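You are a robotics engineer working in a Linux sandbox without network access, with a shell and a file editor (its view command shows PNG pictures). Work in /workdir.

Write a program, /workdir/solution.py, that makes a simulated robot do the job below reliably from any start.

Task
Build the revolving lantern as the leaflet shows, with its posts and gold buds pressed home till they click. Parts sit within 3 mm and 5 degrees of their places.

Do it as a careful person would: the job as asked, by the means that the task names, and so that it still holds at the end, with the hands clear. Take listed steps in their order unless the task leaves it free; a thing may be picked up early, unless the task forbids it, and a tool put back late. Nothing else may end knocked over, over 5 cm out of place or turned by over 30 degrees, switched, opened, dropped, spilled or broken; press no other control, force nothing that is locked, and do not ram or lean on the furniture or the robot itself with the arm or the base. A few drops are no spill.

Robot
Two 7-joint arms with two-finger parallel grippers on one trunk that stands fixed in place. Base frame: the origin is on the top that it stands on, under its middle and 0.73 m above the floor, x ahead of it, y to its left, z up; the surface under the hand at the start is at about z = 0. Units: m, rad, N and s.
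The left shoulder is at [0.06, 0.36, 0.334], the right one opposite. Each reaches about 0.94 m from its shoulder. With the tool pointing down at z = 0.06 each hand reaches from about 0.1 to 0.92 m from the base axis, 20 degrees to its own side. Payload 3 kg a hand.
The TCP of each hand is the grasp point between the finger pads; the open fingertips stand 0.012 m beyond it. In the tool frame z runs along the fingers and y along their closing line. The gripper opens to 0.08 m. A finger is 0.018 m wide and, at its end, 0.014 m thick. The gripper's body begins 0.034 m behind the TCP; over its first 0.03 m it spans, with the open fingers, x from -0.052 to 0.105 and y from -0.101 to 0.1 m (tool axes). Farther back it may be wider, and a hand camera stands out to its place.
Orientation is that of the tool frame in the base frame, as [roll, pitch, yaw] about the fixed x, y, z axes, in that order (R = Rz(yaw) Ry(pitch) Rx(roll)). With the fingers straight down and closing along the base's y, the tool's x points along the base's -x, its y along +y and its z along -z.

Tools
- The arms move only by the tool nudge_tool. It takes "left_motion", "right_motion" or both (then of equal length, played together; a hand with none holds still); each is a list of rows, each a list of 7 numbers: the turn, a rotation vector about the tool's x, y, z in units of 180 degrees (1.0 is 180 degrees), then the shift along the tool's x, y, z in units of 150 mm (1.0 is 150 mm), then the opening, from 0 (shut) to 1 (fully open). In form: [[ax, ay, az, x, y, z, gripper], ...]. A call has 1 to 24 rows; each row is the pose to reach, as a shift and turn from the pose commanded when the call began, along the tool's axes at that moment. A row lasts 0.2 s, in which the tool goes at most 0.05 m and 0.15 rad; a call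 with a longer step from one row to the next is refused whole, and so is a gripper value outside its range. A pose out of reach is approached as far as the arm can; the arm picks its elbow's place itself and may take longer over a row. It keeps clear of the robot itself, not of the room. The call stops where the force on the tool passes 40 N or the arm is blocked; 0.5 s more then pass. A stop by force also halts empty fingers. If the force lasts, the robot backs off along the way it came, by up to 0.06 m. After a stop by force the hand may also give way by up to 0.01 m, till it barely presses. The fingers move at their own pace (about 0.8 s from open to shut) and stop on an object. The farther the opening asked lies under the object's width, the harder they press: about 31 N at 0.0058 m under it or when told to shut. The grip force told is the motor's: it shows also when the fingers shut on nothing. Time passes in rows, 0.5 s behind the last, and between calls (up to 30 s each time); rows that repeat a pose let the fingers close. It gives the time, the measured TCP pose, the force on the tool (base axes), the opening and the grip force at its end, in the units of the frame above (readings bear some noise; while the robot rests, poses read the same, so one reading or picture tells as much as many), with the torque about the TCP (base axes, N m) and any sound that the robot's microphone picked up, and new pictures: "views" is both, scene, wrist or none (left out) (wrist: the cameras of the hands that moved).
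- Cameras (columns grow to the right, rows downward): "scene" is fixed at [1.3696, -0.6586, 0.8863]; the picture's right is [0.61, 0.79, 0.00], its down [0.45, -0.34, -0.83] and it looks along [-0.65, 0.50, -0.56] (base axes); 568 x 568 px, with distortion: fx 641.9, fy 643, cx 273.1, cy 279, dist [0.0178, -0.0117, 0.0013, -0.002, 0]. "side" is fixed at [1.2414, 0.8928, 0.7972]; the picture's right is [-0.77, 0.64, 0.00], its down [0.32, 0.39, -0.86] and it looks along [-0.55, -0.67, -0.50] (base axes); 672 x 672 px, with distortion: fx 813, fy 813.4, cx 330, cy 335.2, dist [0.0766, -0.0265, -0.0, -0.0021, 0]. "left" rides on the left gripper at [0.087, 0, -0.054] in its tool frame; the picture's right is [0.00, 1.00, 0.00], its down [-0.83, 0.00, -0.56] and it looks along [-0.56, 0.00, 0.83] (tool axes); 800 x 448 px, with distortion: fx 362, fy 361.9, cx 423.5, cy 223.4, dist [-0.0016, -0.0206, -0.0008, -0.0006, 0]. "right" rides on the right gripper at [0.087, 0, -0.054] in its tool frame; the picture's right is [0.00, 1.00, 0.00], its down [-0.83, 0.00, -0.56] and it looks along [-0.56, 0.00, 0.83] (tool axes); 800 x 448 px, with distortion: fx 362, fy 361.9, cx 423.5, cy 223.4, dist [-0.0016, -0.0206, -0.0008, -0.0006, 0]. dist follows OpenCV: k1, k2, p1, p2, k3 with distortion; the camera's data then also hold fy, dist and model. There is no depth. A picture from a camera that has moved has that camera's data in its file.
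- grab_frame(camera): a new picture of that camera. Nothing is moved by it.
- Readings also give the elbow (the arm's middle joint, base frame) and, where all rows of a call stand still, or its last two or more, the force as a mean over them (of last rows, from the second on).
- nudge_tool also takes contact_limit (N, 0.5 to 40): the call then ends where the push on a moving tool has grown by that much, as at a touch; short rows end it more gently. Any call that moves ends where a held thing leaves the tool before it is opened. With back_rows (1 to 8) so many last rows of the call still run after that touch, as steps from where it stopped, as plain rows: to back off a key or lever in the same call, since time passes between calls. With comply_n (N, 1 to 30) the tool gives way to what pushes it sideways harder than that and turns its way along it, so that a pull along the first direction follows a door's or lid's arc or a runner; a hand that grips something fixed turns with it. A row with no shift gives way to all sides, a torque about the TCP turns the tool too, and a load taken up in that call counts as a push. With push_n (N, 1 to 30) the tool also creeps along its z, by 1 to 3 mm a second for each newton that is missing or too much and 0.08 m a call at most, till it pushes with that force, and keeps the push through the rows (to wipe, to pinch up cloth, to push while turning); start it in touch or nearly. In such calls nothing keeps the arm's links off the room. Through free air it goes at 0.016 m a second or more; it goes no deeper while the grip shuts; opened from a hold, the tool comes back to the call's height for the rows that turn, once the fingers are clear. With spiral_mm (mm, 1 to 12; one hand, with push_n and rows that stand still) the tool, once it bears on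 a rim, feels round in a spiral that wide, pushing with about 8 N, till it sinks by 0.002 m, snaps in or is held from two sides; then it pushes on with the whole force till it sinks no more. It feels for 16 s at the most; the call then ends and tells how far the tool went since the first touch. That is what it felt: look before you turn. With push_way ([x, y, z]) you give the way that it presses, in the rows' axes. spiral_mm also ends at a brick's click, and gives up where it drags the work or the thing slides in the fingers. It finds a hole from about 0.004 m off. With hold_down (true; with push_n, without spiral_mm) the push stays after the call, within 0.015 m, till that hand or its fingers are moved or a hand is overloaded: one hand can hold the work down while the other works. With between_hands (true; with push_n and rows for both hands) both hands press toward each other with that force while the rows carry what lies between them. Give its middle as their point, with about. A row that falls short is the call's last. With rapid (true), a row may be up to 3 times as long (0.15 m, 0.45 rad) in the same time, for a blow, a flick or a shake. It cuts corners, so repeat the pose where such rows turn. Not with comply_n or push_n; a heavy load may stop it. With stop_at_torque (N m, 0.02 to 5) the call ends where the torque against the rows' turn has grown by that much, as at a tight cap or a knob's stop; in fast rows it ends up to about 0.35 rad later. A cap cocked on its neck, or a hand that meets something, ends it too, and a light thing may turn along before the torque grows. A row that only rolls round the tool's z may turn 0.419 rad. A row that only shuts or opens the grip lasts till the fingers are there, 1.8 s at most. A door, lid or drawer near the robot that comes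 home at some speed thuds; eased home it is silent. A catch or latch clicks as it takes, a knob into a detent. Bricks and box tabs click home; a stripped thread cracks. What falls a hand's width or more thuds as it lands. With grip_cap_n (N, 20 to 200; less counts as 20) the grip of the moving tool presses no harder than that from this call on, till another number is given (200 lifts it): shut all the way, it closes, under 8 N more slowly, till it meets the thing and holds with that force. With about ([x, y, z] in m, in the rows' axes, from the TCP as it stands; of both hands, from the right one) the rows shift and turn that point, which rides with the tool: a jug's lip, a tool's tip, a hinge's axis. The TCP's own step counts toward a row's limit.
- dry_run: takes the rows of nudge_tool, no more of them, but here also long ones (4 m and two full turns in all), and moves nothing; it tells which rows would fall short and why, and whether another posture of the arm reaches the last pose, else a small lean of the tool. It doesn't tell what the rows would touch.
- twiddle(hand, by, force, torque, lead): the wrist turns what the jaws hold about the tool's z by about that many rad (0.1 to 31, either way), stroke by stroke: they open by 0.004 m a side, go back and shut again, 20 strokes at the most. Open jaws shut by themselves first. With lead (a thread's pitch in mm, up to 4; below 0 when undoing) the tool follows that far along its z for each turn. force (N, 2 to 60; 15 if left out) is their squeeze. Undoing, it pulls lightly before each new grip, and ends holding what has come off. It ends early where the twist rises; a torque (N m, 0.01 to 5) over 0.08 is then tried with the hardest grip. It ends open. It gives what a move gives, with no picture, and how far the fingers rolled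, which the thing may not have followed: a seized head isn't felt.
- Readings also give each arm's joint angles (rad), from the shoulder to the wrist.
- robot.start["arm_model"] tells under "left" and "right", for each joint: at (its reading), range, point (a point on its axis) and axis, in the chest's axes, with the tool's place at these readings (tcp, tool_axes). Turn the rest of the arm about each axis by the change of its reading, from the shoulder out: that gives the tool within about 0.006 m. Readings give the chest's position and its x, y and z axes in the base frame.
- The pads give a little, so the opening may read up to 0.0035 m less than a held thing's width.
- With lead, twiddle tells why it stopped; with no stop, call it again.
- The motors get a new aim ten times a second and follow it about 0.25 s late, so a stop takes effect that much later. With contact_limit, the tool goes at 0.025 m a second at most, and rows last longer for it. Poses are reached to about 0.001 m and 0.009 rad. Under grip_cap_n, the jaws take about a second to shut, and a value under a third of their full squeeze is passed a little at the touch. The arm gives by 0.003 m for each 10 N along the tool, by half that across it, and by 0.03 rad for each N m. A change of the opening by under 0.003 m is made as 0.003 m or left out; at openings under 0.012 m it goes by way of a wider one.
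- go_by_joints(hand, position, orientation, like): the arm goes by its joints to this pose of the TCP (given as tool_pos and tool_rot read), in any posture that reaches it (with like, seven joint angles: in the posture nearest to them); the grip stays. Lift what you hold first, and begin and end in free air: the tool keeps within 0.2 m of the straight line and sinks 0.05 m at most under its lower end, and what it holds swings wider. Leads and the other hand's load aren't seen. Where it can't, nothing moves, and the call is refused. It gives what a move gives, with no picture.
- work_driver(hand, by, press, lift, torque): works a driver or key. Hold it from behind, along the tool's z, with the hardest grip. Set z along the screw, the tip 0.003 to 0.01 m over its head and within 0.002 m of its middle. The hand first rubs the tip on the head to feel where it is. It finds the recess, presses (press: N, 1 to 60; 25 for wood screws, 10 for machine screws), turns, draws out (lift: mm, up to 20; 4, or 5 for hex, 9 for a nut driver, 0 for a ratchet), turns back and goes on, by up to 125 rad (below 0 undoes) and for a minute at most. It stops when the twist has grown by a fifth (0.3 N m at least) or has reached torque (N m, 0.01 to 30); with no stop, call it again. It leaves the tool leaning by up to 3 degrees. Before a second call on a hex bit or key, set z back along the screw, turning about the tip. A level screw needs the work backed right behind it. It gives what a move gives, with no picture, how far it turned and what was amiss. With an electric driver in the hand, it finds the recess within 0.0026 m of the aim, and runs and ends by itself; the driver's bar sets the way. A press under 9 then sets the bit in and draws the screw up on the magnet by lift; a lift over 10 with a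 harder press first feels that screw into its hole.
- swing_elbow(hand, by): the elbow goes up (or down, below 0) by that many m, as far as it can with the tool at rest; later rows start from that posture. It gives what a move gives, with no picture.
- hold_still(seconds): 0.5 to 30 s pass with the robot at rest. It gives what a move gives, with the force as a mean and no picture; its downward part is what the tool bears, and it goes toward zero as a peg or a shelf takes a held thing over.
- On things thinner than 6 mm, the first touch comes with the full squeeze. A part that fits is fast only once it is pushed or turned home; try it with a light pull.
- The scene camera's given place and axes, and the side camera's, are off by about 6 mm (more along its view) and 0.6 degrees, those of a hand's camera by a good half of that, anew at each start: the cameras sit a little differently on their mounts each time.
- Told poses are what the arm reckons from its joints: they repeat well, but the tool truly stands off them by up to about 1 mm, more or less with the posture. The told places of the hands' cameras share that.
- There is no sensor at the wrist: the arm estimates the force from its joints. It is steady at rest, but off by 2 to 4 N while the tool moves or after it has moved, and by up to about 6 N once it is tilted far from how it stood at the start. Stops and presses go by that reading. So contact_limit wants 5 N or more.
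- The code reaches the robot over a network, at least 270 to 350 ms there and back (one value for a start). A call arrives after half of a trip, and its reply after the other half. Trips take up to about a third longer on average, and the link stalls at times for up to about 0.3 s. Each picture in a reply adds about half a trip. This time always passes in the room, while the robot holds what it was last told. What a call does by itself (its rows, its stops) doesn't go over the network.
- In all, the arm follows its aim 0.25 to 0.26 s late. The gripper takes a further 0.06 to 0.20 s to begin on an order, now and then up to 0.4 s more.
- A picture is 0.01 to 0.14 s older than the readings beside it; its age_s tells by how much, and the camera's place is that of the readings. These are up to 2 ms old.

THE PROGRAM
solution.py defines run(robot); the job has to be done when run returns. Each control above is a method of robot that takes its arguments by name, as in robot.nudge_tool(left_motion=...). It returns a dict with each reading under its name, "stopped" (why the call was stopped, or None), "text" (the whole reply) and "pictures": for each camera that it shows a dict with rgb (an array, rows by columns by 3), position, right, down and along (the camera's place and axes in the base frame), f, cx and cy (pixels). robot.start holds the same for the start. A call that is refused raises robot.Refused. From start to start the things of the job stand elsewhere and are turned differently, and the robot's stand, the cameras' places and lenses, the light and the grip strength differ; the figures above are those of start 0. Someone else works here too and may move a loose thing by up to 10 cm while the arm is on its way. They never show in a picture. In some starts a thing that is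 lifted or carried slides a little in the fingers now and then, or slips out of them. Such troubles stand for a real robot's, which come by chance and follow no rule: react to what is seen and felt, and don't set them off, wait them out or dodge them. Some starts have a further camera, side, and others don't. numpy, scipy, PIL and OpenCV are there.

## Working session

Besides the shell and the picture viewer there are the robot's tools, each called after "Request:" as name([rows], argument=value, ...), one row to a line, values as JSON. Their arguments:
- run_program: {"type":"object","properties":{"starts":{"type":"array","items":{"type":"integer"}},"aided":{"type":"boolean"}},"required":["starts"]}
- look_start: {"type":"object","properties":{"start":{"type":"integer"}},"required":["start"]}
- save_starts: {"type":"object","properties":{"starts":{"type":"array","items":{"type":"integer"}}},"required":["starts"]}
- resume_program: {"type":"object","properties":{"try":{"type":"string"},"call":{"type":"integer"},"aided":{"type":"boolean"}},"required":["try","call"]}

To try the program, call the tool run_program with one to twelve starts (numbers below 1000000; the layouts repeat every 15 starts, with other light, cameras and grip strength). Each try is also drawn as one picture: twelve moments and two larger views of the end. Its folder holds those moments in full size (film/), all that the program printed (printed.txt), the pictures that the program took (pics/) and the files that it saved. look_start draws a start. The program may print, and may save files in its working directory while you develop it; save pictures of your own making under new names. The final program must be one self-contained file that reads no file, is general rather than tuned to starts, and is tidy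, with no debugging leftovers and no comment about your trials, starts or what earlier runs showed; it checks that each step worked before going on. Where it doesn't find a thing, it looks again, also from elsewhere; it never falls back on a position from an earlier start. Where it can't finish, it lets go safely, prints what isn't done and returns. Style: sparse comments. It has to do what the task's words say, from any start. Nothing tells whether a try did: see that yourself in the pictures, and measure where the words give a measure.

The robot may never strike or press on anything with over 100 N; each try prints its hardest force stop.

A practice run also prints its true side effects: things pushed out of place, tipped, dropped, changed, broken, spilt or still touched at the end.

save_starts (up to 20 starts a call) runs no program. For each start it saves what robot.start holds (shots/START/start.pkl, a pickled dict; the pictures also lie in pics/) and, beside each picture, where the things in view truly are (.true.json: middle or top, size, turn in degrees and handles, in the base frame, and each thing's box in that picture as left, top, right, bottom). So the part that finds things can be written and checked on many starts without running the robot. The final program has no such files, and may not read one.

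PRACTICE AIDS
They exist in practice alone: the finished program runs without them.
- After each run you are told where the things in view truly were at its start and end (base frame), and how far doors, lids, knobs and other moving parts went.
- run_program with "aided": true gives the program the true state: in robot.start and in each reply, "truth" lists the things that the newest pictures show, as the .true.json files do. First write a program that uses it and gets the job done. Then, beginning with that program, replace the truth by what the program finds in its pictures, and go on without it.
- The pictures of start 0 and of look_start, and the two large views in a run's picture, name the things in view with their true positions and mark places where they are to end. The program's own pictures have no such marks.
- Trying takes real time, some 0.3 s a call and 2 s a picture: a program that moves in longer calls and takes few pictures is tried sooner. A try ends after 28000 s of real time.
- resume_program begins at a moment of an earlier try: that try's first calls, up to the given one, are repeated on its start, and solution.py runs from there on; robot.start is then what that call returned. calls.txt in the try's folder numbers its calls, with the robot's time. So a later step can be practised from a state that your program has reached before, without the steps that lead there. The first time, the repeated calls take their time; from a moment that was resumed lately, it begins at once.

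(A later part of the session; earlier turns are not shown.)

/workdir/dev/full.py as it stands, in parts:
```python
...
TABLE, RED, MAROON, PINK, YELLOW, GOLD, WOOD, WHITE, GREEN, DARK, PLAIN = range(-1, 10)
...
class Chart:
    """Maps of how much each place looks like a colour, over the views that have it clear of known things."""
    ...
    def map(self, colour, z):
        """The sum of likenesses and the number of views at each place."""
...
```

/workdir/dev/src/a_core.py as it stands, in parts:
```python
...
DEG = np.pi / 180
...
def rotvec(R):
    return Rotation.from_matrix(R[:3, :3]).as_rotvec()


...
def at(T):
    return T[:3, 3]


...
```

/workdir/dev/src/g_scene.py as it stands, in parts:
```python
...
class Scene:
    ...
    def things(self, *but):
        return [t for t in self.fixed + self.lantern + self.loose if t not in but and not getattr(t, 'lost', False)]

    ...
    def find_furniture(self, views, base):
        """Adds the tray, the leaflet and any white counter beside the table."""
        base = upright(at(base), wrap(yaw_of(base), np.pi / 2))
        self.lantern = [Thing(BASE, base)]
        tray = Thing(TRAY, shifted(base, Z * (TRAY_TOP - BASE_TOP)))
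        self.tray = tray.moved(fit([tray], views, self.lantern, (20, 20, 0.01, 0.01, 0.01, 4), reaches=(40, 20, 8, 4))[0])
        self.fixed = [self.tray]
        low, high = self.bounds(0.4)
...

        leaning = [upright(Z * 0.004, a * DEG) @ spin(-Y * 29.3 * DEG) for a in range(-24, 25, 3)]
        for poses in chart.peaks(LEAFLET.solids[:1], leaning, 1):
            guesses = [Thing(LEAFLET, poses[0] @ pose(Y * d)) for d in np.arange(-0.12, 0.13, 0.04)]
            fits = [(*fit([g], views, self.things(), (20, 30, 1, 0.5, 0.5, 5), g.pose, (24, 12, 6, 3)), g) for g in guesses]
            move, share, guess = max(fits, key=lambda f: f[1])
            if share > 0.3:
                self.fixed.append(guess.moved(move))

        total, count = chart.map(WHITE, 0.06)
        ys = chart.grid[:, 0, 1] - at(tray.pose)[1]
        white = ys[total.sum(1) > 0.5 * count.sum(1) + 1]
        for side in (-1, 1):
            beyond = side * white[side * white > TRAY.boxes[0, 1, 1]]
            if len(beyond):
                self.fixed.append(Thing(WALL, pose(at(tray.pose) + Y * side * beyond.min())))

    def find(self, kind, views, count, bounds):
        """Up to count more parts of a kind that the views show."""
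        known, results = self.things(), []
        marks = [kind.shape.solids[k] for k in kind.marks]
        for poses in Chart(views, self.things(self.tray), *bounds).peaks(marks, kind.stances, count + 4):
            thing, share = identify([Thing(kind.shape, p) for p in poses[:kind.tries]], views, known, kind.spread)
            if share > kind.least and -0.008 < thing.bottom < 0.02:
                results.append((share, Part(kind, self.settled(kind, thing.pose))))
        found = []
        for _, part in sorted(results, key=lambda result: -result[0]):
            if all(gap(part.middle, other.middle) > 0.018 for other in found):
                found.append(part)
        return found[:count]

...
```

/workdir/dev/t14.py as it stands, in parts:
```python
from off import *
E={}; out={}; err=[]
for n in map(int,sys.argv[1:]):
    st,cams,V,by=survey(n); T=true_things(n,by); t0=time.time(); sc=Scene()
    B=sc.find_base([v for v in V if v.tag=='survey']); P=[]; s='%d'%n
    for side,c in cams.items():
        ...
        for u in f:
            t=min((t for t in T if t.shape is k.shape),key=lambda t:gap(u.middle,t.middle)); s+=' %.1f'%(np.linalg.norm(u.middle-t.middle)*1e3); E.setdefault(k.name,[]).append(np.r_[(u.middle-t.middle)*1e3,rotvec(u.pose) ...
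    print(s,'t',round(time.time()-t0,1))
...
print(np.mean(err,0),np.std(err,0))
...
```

```bash
cd /workdir && python3 - <<'E'
s=open('dev/src/g_scene.py').read()
s=s.replace("chart = Chart(views, self.things(), low - (0.1, 0), high)","chart = Chart(views, self.lantern, low - (0.1, 0), high)")
s=s.replace("for poses in Chart(views, known, *bounds)","for poses in Chart(views, self.things(self.tray), *bounds)")
s=s.replace("chart.map(WHITE, 0.09)","chart.map(WHITE, 0.06)")
open('dev/src/g_scene.py','w').write(s)
s=open('dev/t14.py').read()
s=s.replace("s+=' %.1f'%(np.linalg.norm(u.middle-t.middle)*1e3)","s+=' %.1f'%(np.linalg.norm(u.middle-t.middle)*1e3); E.setdefault(k.name,[]).append(np.r_[(u.middle-t.middle)*1e3,rotvec(u.pose)/DEG])").replace("out={};","E={}; out={};")
s=s.replace("s='%d seed%s'%(n,np.round((at(B)-[.475,by,.04])*1e3))","s='%d'%n").replace("' tray%s'%np.round((at(sc.tray.pose)-[.475,by,.012])*1e3)+","")
s+="for k in ('post','pink screen'): print(k,np.mean(E[k],0),np.std(E[k],0))\n"
open('dev/t14.py','w').write(s)
E
cd dev && (python3 t14.py 8 9 10 11 12 13 14 > /tmp/o2 2>&1 & sleep 1; python3 t14.py 0 1 2 3 4 5 6 7; wait; cat /tmp/o2)
```

```text
0[276.  73.   5.] [ 476. -606.   12.] | 0.7 | 0.2 | 1.6 1.6 1.2 1.1 | 0.7 1.2 | 1.5 0.8 | 233.6 | 0.9 1.0 0.9 0.7 t 16.5
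1[277. -45.   4.] [ 475. -606.   12.] | 0.1 | 0.6 | 2.1 1.6 1.2 1.5 | 1.1 1.4 | 1.3 1.5 | 374.2 | 0.4 0.4 0.5 0.4 t 15.7
2[270.  66.   4.] [ 475. -607.   12.] | 0.7 | 0.6 | 2.0 1.0 1.5 1.2 | 0.3 1.4 | 1.4 1.2 | 165.2 | 1.2 1.1 0.5 0.9 t 15.0
3[285.   8.   4.] [ 475. -605.   11.] | 0.6 | 0.7 | 1.3 2.0 1.6 1.8 | 1.1 0.5 | 0.8 0.4 | 446.8 | 0.9 0.4 0.7 0.8 t 14.4
4[272.  22.   4.] [ 475. -607.   11.] | 0.8 | 1.1 | 1.4 1.3 1.2 1.2 | 0.8 1.0 | 1.2 1.0 | 4.0 | 1.5 0.9 1.2 0.8 t 15.0
5[274. -22.   5.] [ 475. -605.   12.] | 0.3 | 0.5 | 1.3 1.7 1.5 1.6 | 0.9 1.2 | 1.0 0.8 | 0.7 | 0.8 0.9 0.3 2.0 t 14.8
6[271. -94.   4.] [ 475. -606.   12.] | 0.2 | 0.5 | 2.3 1.8 2.2 1.4 | 1.3 1.6 | 1.1 1.3 | 349.5 | 0.8 0.7 0.6 0.6 t 15.5
7[262.  45.   4.] [ 475. -606.   12.] | 0.2 | 0.5 | 1.8 1.7 1.2 1.5 | 0.7 1.4 | 0.9 1.2 | 0.7 | 0.6 1.1 368.8 0.7 t 15.2
[-0.01  0.11 -0.41  0.    0.87] [0.3  0.38 0.33 0.08 0.04]
post [-0.09  0.34  1.34  0.16  0.08  1.26] [0.24 0.57 0.4  0.13 0.12 1.28]
pink screen [ 0.43 -0.32  0.77 -2.34 -0.11  0.  ] [0.3  0.38 0.37 0.17 0.12 0.11]
8[277. 109.   5.] [ 475. -607.   12.] | 0.7 | 1.8 | 1.7 1.7 1.6 1.6 | 1.0 1.3 | 1.0 1.8 | 1.1 | 0.8 1.0 1.0 1.6 t 16.6
9[286. -72.   4.] [ 475. -606.   12.] | 0.5 | 0.5 | 1.1 1.0 0.8 1.3 | 0.7 1.6 | 1.1 1.2 | 0.9 | 0.4 0.3 0.6 0.5 t 16.0
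10[257.  -8.   5.] [ 475. -606.   11.] | 0.9 | 0.5 | 1.2 1.3 1.4 1.1 | 0.8 1.0 | 0.8 0.7 | 0.6 | 1.1 0.8 0.8 0.9 t 14.7
11[279. -14.   5.] [ 475. -606.   11.] | 0.1 | 0.8 | 1.8 1.2 1.0 1.5 | 1.1 0.9 | 1.3 1.2 | 164.2 | 0.6 1.1 1.0 2.4 t 14.9
12[270. -15.   3.] [ 475. -605.   12.] | 0.1 | 0.5 | 2.2 1.1 1.0 1.5 | 1.2 0.9 | 1.0 0.7 | 1.5 | 0.5 1.0 0.8 0.9 t 15.7
13[264. -28.   4.] [ 475. -606.   12.] | 0.8 | 1.0 | 1.9 1.5 1.2 1.5 | 1.0 0.8 | 0.6 1.0 | 432.8 | 1.4 1.6 0.9 2.2 t 15.1
14[288.  23.   4.] [ 475. -607.   11.] | 0.1 | 0.6 | 1.9 1.0 1.7 1.3 | 1.1 1.7 | 1.7 1.3 | 580.0 | 0.5 0.6 0.7 1.2 t 15.3
[-0.11 -0.09 -0.57  0.01  0.87] [0.35 0.42 0.33 0.08 0.02]
post [-0.13  0.24  1.22  0.16  0.08  0.81] [0.4  0.43 0.36 0.16 0.11 1.39]
pink screen [ 0.36 -0.42  0.76 -2.37 -0.01 -0.02] [0.41 0.31 0.42 0.18 0.16 0.15]
```

```bash
cd /workdir && ls -la . dev dev/src && wc -l dev/src/*
```

```text
.:
total 52
drwxr-xr-x  7 agent agent  4096 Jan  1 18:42 .
drwxr-xr-x 22 root  root   4096 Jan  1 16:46 ..
drwxr-xr-x  3 agent agent  4096 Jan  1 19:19 dev
drwxr-xr-x  2 agent agent  4096 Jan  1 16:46 pics
drwxr-xr-x 36 agent agent  4096 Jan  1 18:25 runs
drwxr-xr-x 17 agent agent  4096 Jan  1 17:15 shots
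-rw-r--r--  1 agent agent 14528 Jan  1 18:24 solution.py
drwxr-xr-x  3 agent agent  4096 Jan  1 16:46 start0

dev:
total 13520
drwxr-xr-x 3 agent agent    4096 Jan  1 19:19 .
drwxr-xr-x 7 agent agent    4096 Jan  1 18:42 ..
-rw-r--r-- 1 agent agent 3460359 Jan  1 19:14 a.png
-rw-r--r-- 1 agent agent 2382082 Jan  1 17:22 b.png
-rwxr-xr-x 1 agent agent      94 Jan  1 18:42 build.sh
-rw-r--r-- 1 agent agent     232 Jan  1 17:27 c1_l.npy
-rw-r--r-- 1 agent agent     232 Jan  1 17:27 c1_r.npy
-rw-r--r-- 1 agent agent    6763 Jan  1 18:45 cal.pkl
-rw-r--r-- 1 agent agent    2185 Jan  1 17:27 cal0.py
-rw-r--r-- 1 agent agent    1052 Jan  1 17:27 cal1.py
-rw-r--r-- 1 agent agent 7771988 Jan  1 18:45 cols.pkl
-rw-r--r-- 1 agent agent     700 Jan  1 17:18 e1.py
-rw-r--r-- 1 agent agent    1241 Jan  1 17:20 e2.py
-rw-r--r-- 1 agent agent    2153 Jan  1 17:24 e3.py
-rw-r--r-- 1 agent agent    1354 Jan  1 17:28 e4.py
-rw-r--r-- 1 agent agent    1961 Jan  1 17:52 e5.py
-rw-r--r-- 1 agent agent   44729 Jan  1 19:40 full.py
-rw-r--r-- 1 agent agent    2052 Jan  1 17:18 lib0.py
-rw-r--r-- 1 agent agent    2967 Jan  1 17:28 lib1.py
-rw-r--r-- 1 agent agent     513 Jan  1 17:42 m1.py
-rw-r--r-- 1 agent agent     716 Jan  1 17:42 m2.py
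-rw-r--r-- 1 agent agent    1363 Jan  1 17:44 m3.py
-rw-r--r-- 1 agent agent    2171 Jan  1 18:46 meas.py
-rw-r--r-- 1 agent agent     598 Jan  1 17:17 mont.py
-rw-r--r-- 1 agent agent    3547 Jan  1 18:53 off.py
-rw-r--r-- 1 agent agent    3922 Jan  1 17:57 p0.py
-rw-r--r-- 1 agent agent     885 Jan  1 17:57 p1.py
-rw-r--r-- 1 agent agent    1413 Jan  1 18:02 p2.py
-rw-r--r-- 1 agent agent    1712 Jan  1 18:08 p3.py
-rw-r--r-- 1 agent agent    3330 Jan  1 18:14 p4.py
-rw-r--r-- 1 agent agent    3414 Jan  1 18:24 p5.py
drwxr-xr-x 2 agent agent    4096 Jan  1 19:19 src
-rw-r--r-- 1 agent agent     361 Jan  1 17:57 sv.py
-rw-r--r-- 1 agent agent    1280 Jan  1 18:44 t1.py
-rw-r--r-- 1 agent agent    1790 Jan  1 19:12 t10.py
-rw-r--r-- 1 agent agent     734 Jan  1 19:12 t11.py
-rw-r--r-- 1 agent agent    1236 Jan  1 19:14 t12.py
-rw-r--r-- 1 agent agent    1530 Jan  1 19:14 t13.py
-rw-r--r-- 1 agent agent    1694 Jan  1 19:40 t14.py
-rw-r--r-- 1 agent agent     429 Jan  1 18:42 t2.py
-rw-r--r-- 1 agent agent    1722 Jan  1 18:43 t3.py
-rw-r--r-- 1 agent agent    1645 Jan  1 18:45 t4.py
-rw-r--r-- 1 agent agent     827 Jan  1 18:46 t5.py
-rw-r--r-- 1 agent agent    1891 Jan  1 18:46 t6.py
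-rw-r--r-- 1 agent agent     492 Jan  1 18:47 t7.py
-rw-r--r-- 1 agent agent     751 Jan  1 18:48 t8.py
-rw-r--r-- 1 agent agent     615 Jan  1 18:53 t9.py

dev/src:
total 68
drwxr-xr-x 2 agent agent  4096 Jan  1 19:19 .
drwxr-xr-x 3 agent agent  4096 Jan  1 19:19 ..
-rw-r--r-- 1 agent agent  2288 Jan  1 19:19 a_core.py
-rw-r--r-- 1 agent agent  5616 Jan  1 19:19 b_kin.py
-rw-r--r-- 1 agent agent  6591 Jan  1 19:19 c_shapes.py
-rw-r--r-- 1 agent agent 11469 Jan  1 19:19 d_sight.py
-rw-r--r-- 1 agent agent  5393 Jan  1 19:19 e_search.py
-rw-r--r-- 1 agent agent  4372 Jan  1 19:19 f_kit.py
-rw-r--r-- 1 agent agent  9000 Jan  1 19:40 g_scene.py
  102 dev/src/a_core.py
  108 dev/src/b_kin.py
  126 dev/src/c_shapes.py
  212 dev/src/d_sight.py
  100 dev/src/e_search.py
   90 dev/src/f_kit.py
  189 dev/src/g_scene.py
  927 total
```

```bash
cd /workdir && cat dev/src/a_core.py dev/src/b_kin.py dev/src/c_shapes.py
```

```text
"""Builds the revolving lantern: posts, lamp, drum, screens, top frame, buds."""
import itertools
from dataclasses import dataclass

import cv2
import numpy as np
from scipy import ndimage
from scipy.optimize import least_squares
from scipy.spatial.transform import Rotation

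X, Y, Z = np.eye(3)
DEG = np.pi / 180
CORNERS = np.array([[-1, 1], [1, 1], [1, -1], [-1, -1]])


class Trouble(Exception):
    """A step did not work."""


# ---------------------------------------------------------------- geometry

def unit(v):
    v = np.asarray(v, float)
    return v / np.maximum(np.linalg.norm(v, axis=-1, keepdims=True), 1e-12)


def rot(v):
    return cv2.Rodrigues(np.asarray(v, float))[0]


def rotvec(R):
    return Rotation.from_matrix(R[:3, :3]).as_rotvec()


def pose(p=(0, 0, 0), R=None):
    T = np.eye(4)
    T[:3, 3] = p
    if R is not None:
        T[:3, :3] = R[:3, :3]
    return T


def spin(v):
    return pose(R=rot(v))


def upright(p, yaw=0.0):
    return pose(p, rot(Z * yaw))


def pointing(p, axis):
    """A pose at p whose z lies along axis and whose y is level."""
    axis = unit(axis)
    return pose(p, rot(Z * np.arctan2(axis[1], axis[0])) @ rot(Y * np.arccos(np.clip(axis[2], -1, 1))))


def inv(T):
    return pose(-T[:3, :3].T @ T[:3, 3], T[:3, :3].T)


def carry(T, points):
    return np.asarray(points, float) @ T[:3, :3].T + T[:3, 3]


def shifted(T, d):
    return pose(T[:3, 3] + d, T)


def at(T):
    return T[:3, 3]


def yaw_of(T):
    return np.arctan2(T[1, 0], T[0, 0])


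def tilt_of(T):
    return np.arccos(np.clip(T[2, 2], -1, 1))


def gap(a, b):
    return np.linalg.norm(np.asarray(a)[:2] - np.asarray(b)[:2])


def wrap(angle, period=2 * np.pi):
    return (angle + period / 2) % period - period / 2


def angle_between(A, B):
    return np.linalg.norm(rotvec(inv(A) @ B))


def roll_pitch_yaw(T):
    """Angles about the fixed axes; also right at a pitch of 90 degrees."""
    yaw = yaw_of(T)
    R = rot(-Z * yaw) @ T[:3, :3]
    return [np.arctan2(-R[1, 2], R[1, 1]), np.arctan2(-R[2, 0], R[0, 0]), yaw]


def hand_pose(p, yaw=0.0, pitch=0.0, roll=0.0):
    """Fingers down; at yaw 0 the camera is on the robot's side, and pitch raises it."""
    return pose(p, rot(Z * yaw) @ rot(Y * pitch) @ rot(X * roll) @ np.diag([-1.0, 1, -1]))


# ---------------------------------------------------------------- arm model

def box(x, y, z):
    """Centre and half sizes from three ranges in mm; a single number means plus and minus."""
    spans = np.array([(-r, r) if np.isscalar(r) else r for r in (x, y, z)]) / 1000
    return np.array([spans.mean(1), (spans[:, 1] - spans[:, 0]) / 2])


def box_corners(boxes):
    signs = np.array(list(itertools.product((-1, 1), repeat=3)))
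    return (boxes[:, None, 0] + boxes[:, None, 1] * signs).reshape(-1, 3)


def box_distance(boxes, points):
    if not len(points):
        return np.inf
    d = np.abs(points[:, None] - boxes[:, 0]) - boxes[:, 1]
    return (np.linalg.norm(np.maximum(d, 0), axis=2) + np.minimum(d.max(2), 0)).min()


HAND_BOXES = np.array([
    box(21, 102, (-64, -34)), box(32, 102, (-126, -64)),
    box((-52, -20), 22, (-86, -36)), box((70, 106), 18, (-80, -36)), box((30, 85), 10, (-110, -65)),
    box(46, 46, (-165, -100)), box(42, 92, (-160, -110))])


def finger_boxes(opening):
    w = opening * 500
    return np.array([box(half, sorted((s * w, s * (w + thick))), z) for s in (-1, 1)
                     for half, thick, z in ((9, 14, (0, 12)), (9, 18, (-12, 0)), (11, 26, (-34, -12)))])


class Kinematics:
    """Forward and inverse kinematics of one arm, for many postures at once."""

    def __init__(self, model, chest):
        self.ref = np.array(model['at'])
        self.low, self.high = np.array(model['range']).T
        self.points = carry(chest, model['point'])
        self.axes = unit(model['axis']) @ chest[:3, :3].T
        self.tool = chest @ pose(model['tcp'], Rotation.from_matrix(np.array(model['tool_axes']).T).as_matrix())
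        self.cross = np.array([np.cross(np.eye(3), a) for a in self.axes])

    def forward(self, q):
        """Tool poses, joint points and joint axes."""
        q = np.atleast_2d(q) - self.ref
        T = np.tile(np.eye(4), (len(q), 1, 1))
        points, axes = [], []
        for p, a, K, angle in zip(self.points, self.axes, self.cross, q.T[:, :, None, None]):
            points.append(T[:, :3, :3] @ p + T[:, :3, 3])
            axes.append(T[:, :3, :3] @ a)
            R = np.eye(3) + np.sin(angle) * K + (1 - np.cos(angle)) * (K @ K)
            T[:, :3, 3] = points[-1] - T[:, :3, :3] @ R @ p
            T[:, :3, :3] = T[:, :3, :3] @ R
        return T @ self.tool, np.stack(points, 1), np.stack(axes, 1)

    def strain(self, q):
        """Cost of a posture and its gradient: elbow up, wrist straight, away from the limits."""
        weight = np.array([0.0, 0.0, 0.5, 0.0, 0.05, 0.0, 0.02])
        off = q - (self.low + self.high) / 2
        over = np.sign(off) * np.maximum(np.abs(off) - (self.high - self.low) / 2 + 0.6, 0)
        return (weight * off ** 2 + 4 * over ** 2).sum(-1), 2 * weight * off + 8 * over

    def inverse(self, targets, seeds, relax=True, rounds=40):
        """Postures for the targets, and whether each one got there well inside the limits."""
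        q = np.array(seeds, float)
        for k in range(rounds + 1):
            T, points, axes = self.forward(q)
            turn = Rotation.from_matrix(targets[:, :3, :3] @ T[:, :3, :3].transpose(0, 2, 1)).as_rotvec()
            error = np.c_[targets[:, :3, 3] - T[:, :3, 3], 0.3 * turn]
            if k == rounds:
                break
            J = np.concatenate([np.cross(axes, T[:, None, :3, 3] - points), 0.3 * axes], 2)
            solve = J @ np.linalg.inv(J.transpose(0, 2, 1) @ J + 2e-4 * np.eye(6))
            drift = -0.25 * self.strain(q)[1] * (relax and k < rounds - 6)
            step = drift + np.einsum('nij,nj->ni', solve, error - np.einsum('nij,ni->nj', J, drift))
            step /= np.maximum(np.abs(step).max(1, keepdims=True) / 0.4, 1)
            q = np.clip(q + step, self.low + 0.05, self.high - 0.05)
        inside = (np.minimum(q - self.low, self.high - q) > 0.16).all(1) & (q[:, 3] > 0.6)
        return q, inside & (np.linalg.norm(error, axis=1) < 5e-4)

    def postures(self, targets, near):
        """Postures that reach the poses, as (cost, number of the pose, joints), the best first."""
        wrists = [(0.0, -2.4), (0.0, -0.8), (0.0, 0.8), (1.4, -2.0), (-1.4, -2.0), (1.4, 0.4), (-1.4, 0.4)]
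        number = np.repeat(np.arange(len(targets)), len(wrists) + 1)
        reach = np.array(targets)[number, :3, 3] - self.points[0]
        swing = np.arctan2(reach[:, 1], reach[:, 0]) * np.sign(self.axes[0, 2])
        seeds = np.tile([near] + [[0.0, 0.2, 0.0, 2.1, roll, 1.0, twist] for roll, twist in wrists], (len(targets), 1))
        seeds[:, 0] = swing
        q, good = self.inverse(np.array(targets)[number], seeds)
        good &= (np.abs(q[:, 2]) < 1.3) & (np.abs(q[:, 0] - swing) < 1.4)
        cost = self.strain(q)[0] + 0.02 * ((q - near) ** 2).sum(1) + 2 * (reach[:, :2] ** 2).sum(1)
        found = []
        for k in np.flatnonzero(good)[np.argsort(cost[good])]:
            if all(n != number[k] or np.abs(q[k] - other).max() > 0.3 for _, n, other in found):
                found.append((cost[k], number[k], q[k]))
        return found

    def balls(self, q):
        """Balls round the wrist and forearm: centres (n, k, 3) and radii (k)."""
        T, points, axes = self.forward(q)
        elbow, wrist, along = points[:, 3], points[:, 5], T[:, :3, 2]
        centres = [T[:, :3, 3] - d * along for d in (0.175, 0.215)]
        centres += [wrist + s * axes[:, 5] for s in (-0.075, 0.0, 0.075)]
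        centres += [wrist + s * (elbow - wrist) for s in (0.2, 0.4, 0.6, 0.8, 1.0)]
        return np.stack(centres, 1), np.array([52, 55, 62, 60, 62, 80, 78, 75, 75, 85]) / 1000


# ---------------------------------------------------------------- shapes

TABLE, RED, MAROON, PINK, YELLOW, GOLD, WOOD, WHITE, GREEN, DARK, PLAIN = range(-1, 10)


class Solid:
    """A convex body of one colour, made of stacked polygons."""

    def __init__(self, colour, rings):
        self.colour, self.rings = colour, rings
        ahead = np.roll(rings, -1, 1)
        sides = unit(np.cross(ahead[:-1] - rings[:-1], rings[1:] - rings[:-1]))
        cap = np.broadcast_to(Z, rings[:1].shape)
        faces = np.r_[-cap, sides, cap]
        self.normals = np.r_[[-Z, Z], sides.reshape(-1, 3)]
        self.offsets = (self.normals * np.r_[rings[[0, -1], 0], rings[:-1].reshape(-1, 3)]).sum(1)
        # Each edge: its two ends and the normals of its two faces.
        self.edges = np.r_[np.stack([rings, ahead, faces[:-1], faces[1:]], 2),
                           np.stack([rings[:-1], rings[1:], np.roll(sides, 1, 1), sides], 2)].reshape(-1, 4, 3)


def block(colour, x, y, z):
    centre, half = box(x, y, z)
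    return Solid(colour, np.array([[centre + half * (i, j, k) for i, j in CORNERS[::-1]] for k in (-1, 1)]))


def rod(colour, profile, centre=(0, 0), sides=20):
    """A round body from (radius, height) pairs in mm."""
    angle = np.linspace(0, 2 * np.pi, sides, endpoint=False)
    circle = np.c_[np.cos(angle), np.sin(angle)] * (1 + (np.pi / sides) ** 2 / 4)
    return Solid(colour, np.array([np.c_[centre + r * circle, np.full(sides, z)] for r, z in profile]) / 1000)


class Shape:
    """Solids joined into one part, with points along their edges and over their skin."""

    def __init__(self, solids, spacing=0.004, skin=0.008):
        self.solids = solids
        self.colours = np.array([s.colour for s in solids])
        self.normals = np.concatenate([s.normals for s in solids])
        self.offsets = np.concatenate([s.offsets for s in solids])
        self.first = np.cumsum([0] + [len(s.offsets) for s in solids[:-1]])
        spans = np.array([(s.rings.min((0, 1)), s.rings.max((0, 1))) for s in solids])
        self.boxes = np.stack([spans.mean(1), (spans[:, 1] - spans[:, 0]) / 2], 1)
        low, high = spans[:, 0].min(0), spans[:, 1].max(0)
        self.middle, self.radius = (low + high) / 2, np.linalg.norm(high - low) / 2

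        edges = np.concatenate([s.edges for s in solids])
        owner = np.repeat(np.arange(len(solids)), [len(s.edges) for s in solids])
        run = edges[:, 1] - edges[:, 0]
        count = np.ceil(np.linalg.norm(run, axis=1) / spacing).astype(int)
        index = np.repeat(np.arange(len(edges)), count)
        share = np.concatenate([(np.arange(n) + 0.5) / n for n in count])
        self.points = edges[index, 0] + share[:, None] * run[index]
        self.runs, self.faces, self.owner = (run / count[:, None])[index], edges[index, 2:], owner[index]

        grid = np.stack(np.meshgrid(*[np.linspace(a, b, int((b - a) / skin) + 2) for a, b in zip(low, high)]), -1)
        grid = grid.reshape(-1, 3)
        depth = np.maximum.reduceat(grid @ self.normals.T - self.offsets, self.first, 1).min(1)
        cloud = np.r_[edges[:, 0], self.points, grid[(depth < 1e-4) & (depth > -skin)]]
        self.cloud = cloud[np.unique(np.round(cloud / spacing), axis=0, return_index=True)[1]]

    def cast(self, origin, rays):
        """Distance along each ray to the first solid that it meets, and that solid's number."""
        slope = rays @ self.normals.T
        reach = (self.offsets - self.normals @ origin) / np.where(slope == 0, 1e-12, slope)
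        enter = np.maximum.reduceat(np.where(slope < 0, reach, -np.inf), self.first, 1)
        leave = np.minimum.reduceat(np.where(slope >= 0, reach, np.inf), self.first, 1)
        enter[(enter > leave) | (enter < 0)] = np.inf
        return enter.min(1), enter.argmin(1)


class Thing:
    """A shape at a place."""

    def __init__(self, shape, place):
        self.shape, self.pose = shape, place

    def moved(self, move):
        return Thing(self.shape, move @ self.pose)

    @property
    def middle(self):
        return carry(self.pose, self.shape.middle)

    @property
    def cloud(self):
        return carry(self.pose, self.shape.cloud)

    @property
    def bottom(self):
        return self.cloud[:, 2].min()


def screen_shape(colour):
    return Shape([block(colour, 54, 2.03, (12, 130)), block(WOOD, 63.5, 2, (0, 140))])


# The kit, in mm. Each part's origin is the middle of its underside; the base's and the tray's, of their top.
TRAY_TOP, BASE_TOP, PITCH = 0.012, 0.040, 0.068
BASE = Shape([block(RED, 85, 85, (-0.2, 0)), block(PLAIN, 85, 85, (-20, -0.2)), rod(PLAIN, [(22, 0), (22, 8)])]
             + [block(DARK, (x - 5.4, x + 5.4), (y - 5.4, y + 5.4), (-1, 0.03)) for x, y in CORNERS * 68],
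             spacing=0.003)
POST = Shape([block(MAROON, sorted((2.75 * x, 8 * x)), sorted((2.75 * y, 8 * y)), (14, 154)) for x, y in CORNERS]
             + [block(MAROON, 5, 5, (0, 14)), block(MAROON, 4, 4, (14, 154)),
                rod(WOOD, [(3.5, 154), (3.5, 171), (2, 176)], sides=12)])
YELLOW_SCREEN, PINK_SCREEN = screen_shape(YELLOW), screen_shape(PINK)
LAMP = Shape([rod(WHITE, [(18, 23.8), (18, 24), (8, 27)]), rod(GOLD, [(8, 27), (8, 66), (4.5, 78)], sides=16),
              rod(WHITE, [(18, 0), (18, 21)]), rod(PLAIN, [(18, 21), (18, 23.8)]),
              rod(PLAIN, [(2, 78), (2, 112)], sides=8)])
DRUM = Shape([rod(GOLD, [(45.5, 83), (45.5, 86)]), rod(PLAIN, [(46, 0), (46, 83)], sides=32),
              rod(GREEN, [(46.05, 2), (46.05, 8.5)], sides=32), rod(GREEN, [(46.05, 74), (46.05, 81)], sides=32),
              rod(PLAIN, [(8, 86), (8, 105)], sides=12)], spacing=0.006)
FRAME_BARS = [(82, span) for span in ((-82, -54), 7, (54, 82))]
FRAME = Shape([block(colour, *spans, z) for colour, z in ((RED, (7.8, 8)), (PLAIN, (0, 7.8)))
               for bar in FRAME_BARS for spans in (bar, bar[::-1])]
              + [rod(PLAIN, [(4.4, 7), (4.4, 8.03)], c, sides=12) for c in CORNERS * 68]
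              + [rod(GOLD, [(10.5, 8), (10.5, 32), (9, 34)])])
BUD = Shape([rod(GOLD, [(9.5, 0), (11, 1.5), (11, 14), (8, 22), (0.7, 30)], sides=16)], spacing=0.002, skin=0.005)
TRAY = Shape([block(WOOD, 160, 430, (-12, 0)), block(WOOD, (-160, -152), 430, (0, 8))], spacing=0.006, skin=1)
LEAFLET = Shape([block(WHITE, (-1, 0), 210, (0, 30)), block(WHITE, (-1, 0), 210, (30, 297))], spacing=0.008, skin=0.012)
WALL = Shape([block(PLAIN, 300, (0, 1), (0, 240))], spacing=0.015, skin=0.015)
POST_RACK = Shape([block(WOOD, 15, 28, (-2, 14))])
SCREEN_RACK = Shape([block(WOOD, span, 28, (-4, 20)) for span in ((-50, -32), (32, 50))])
```

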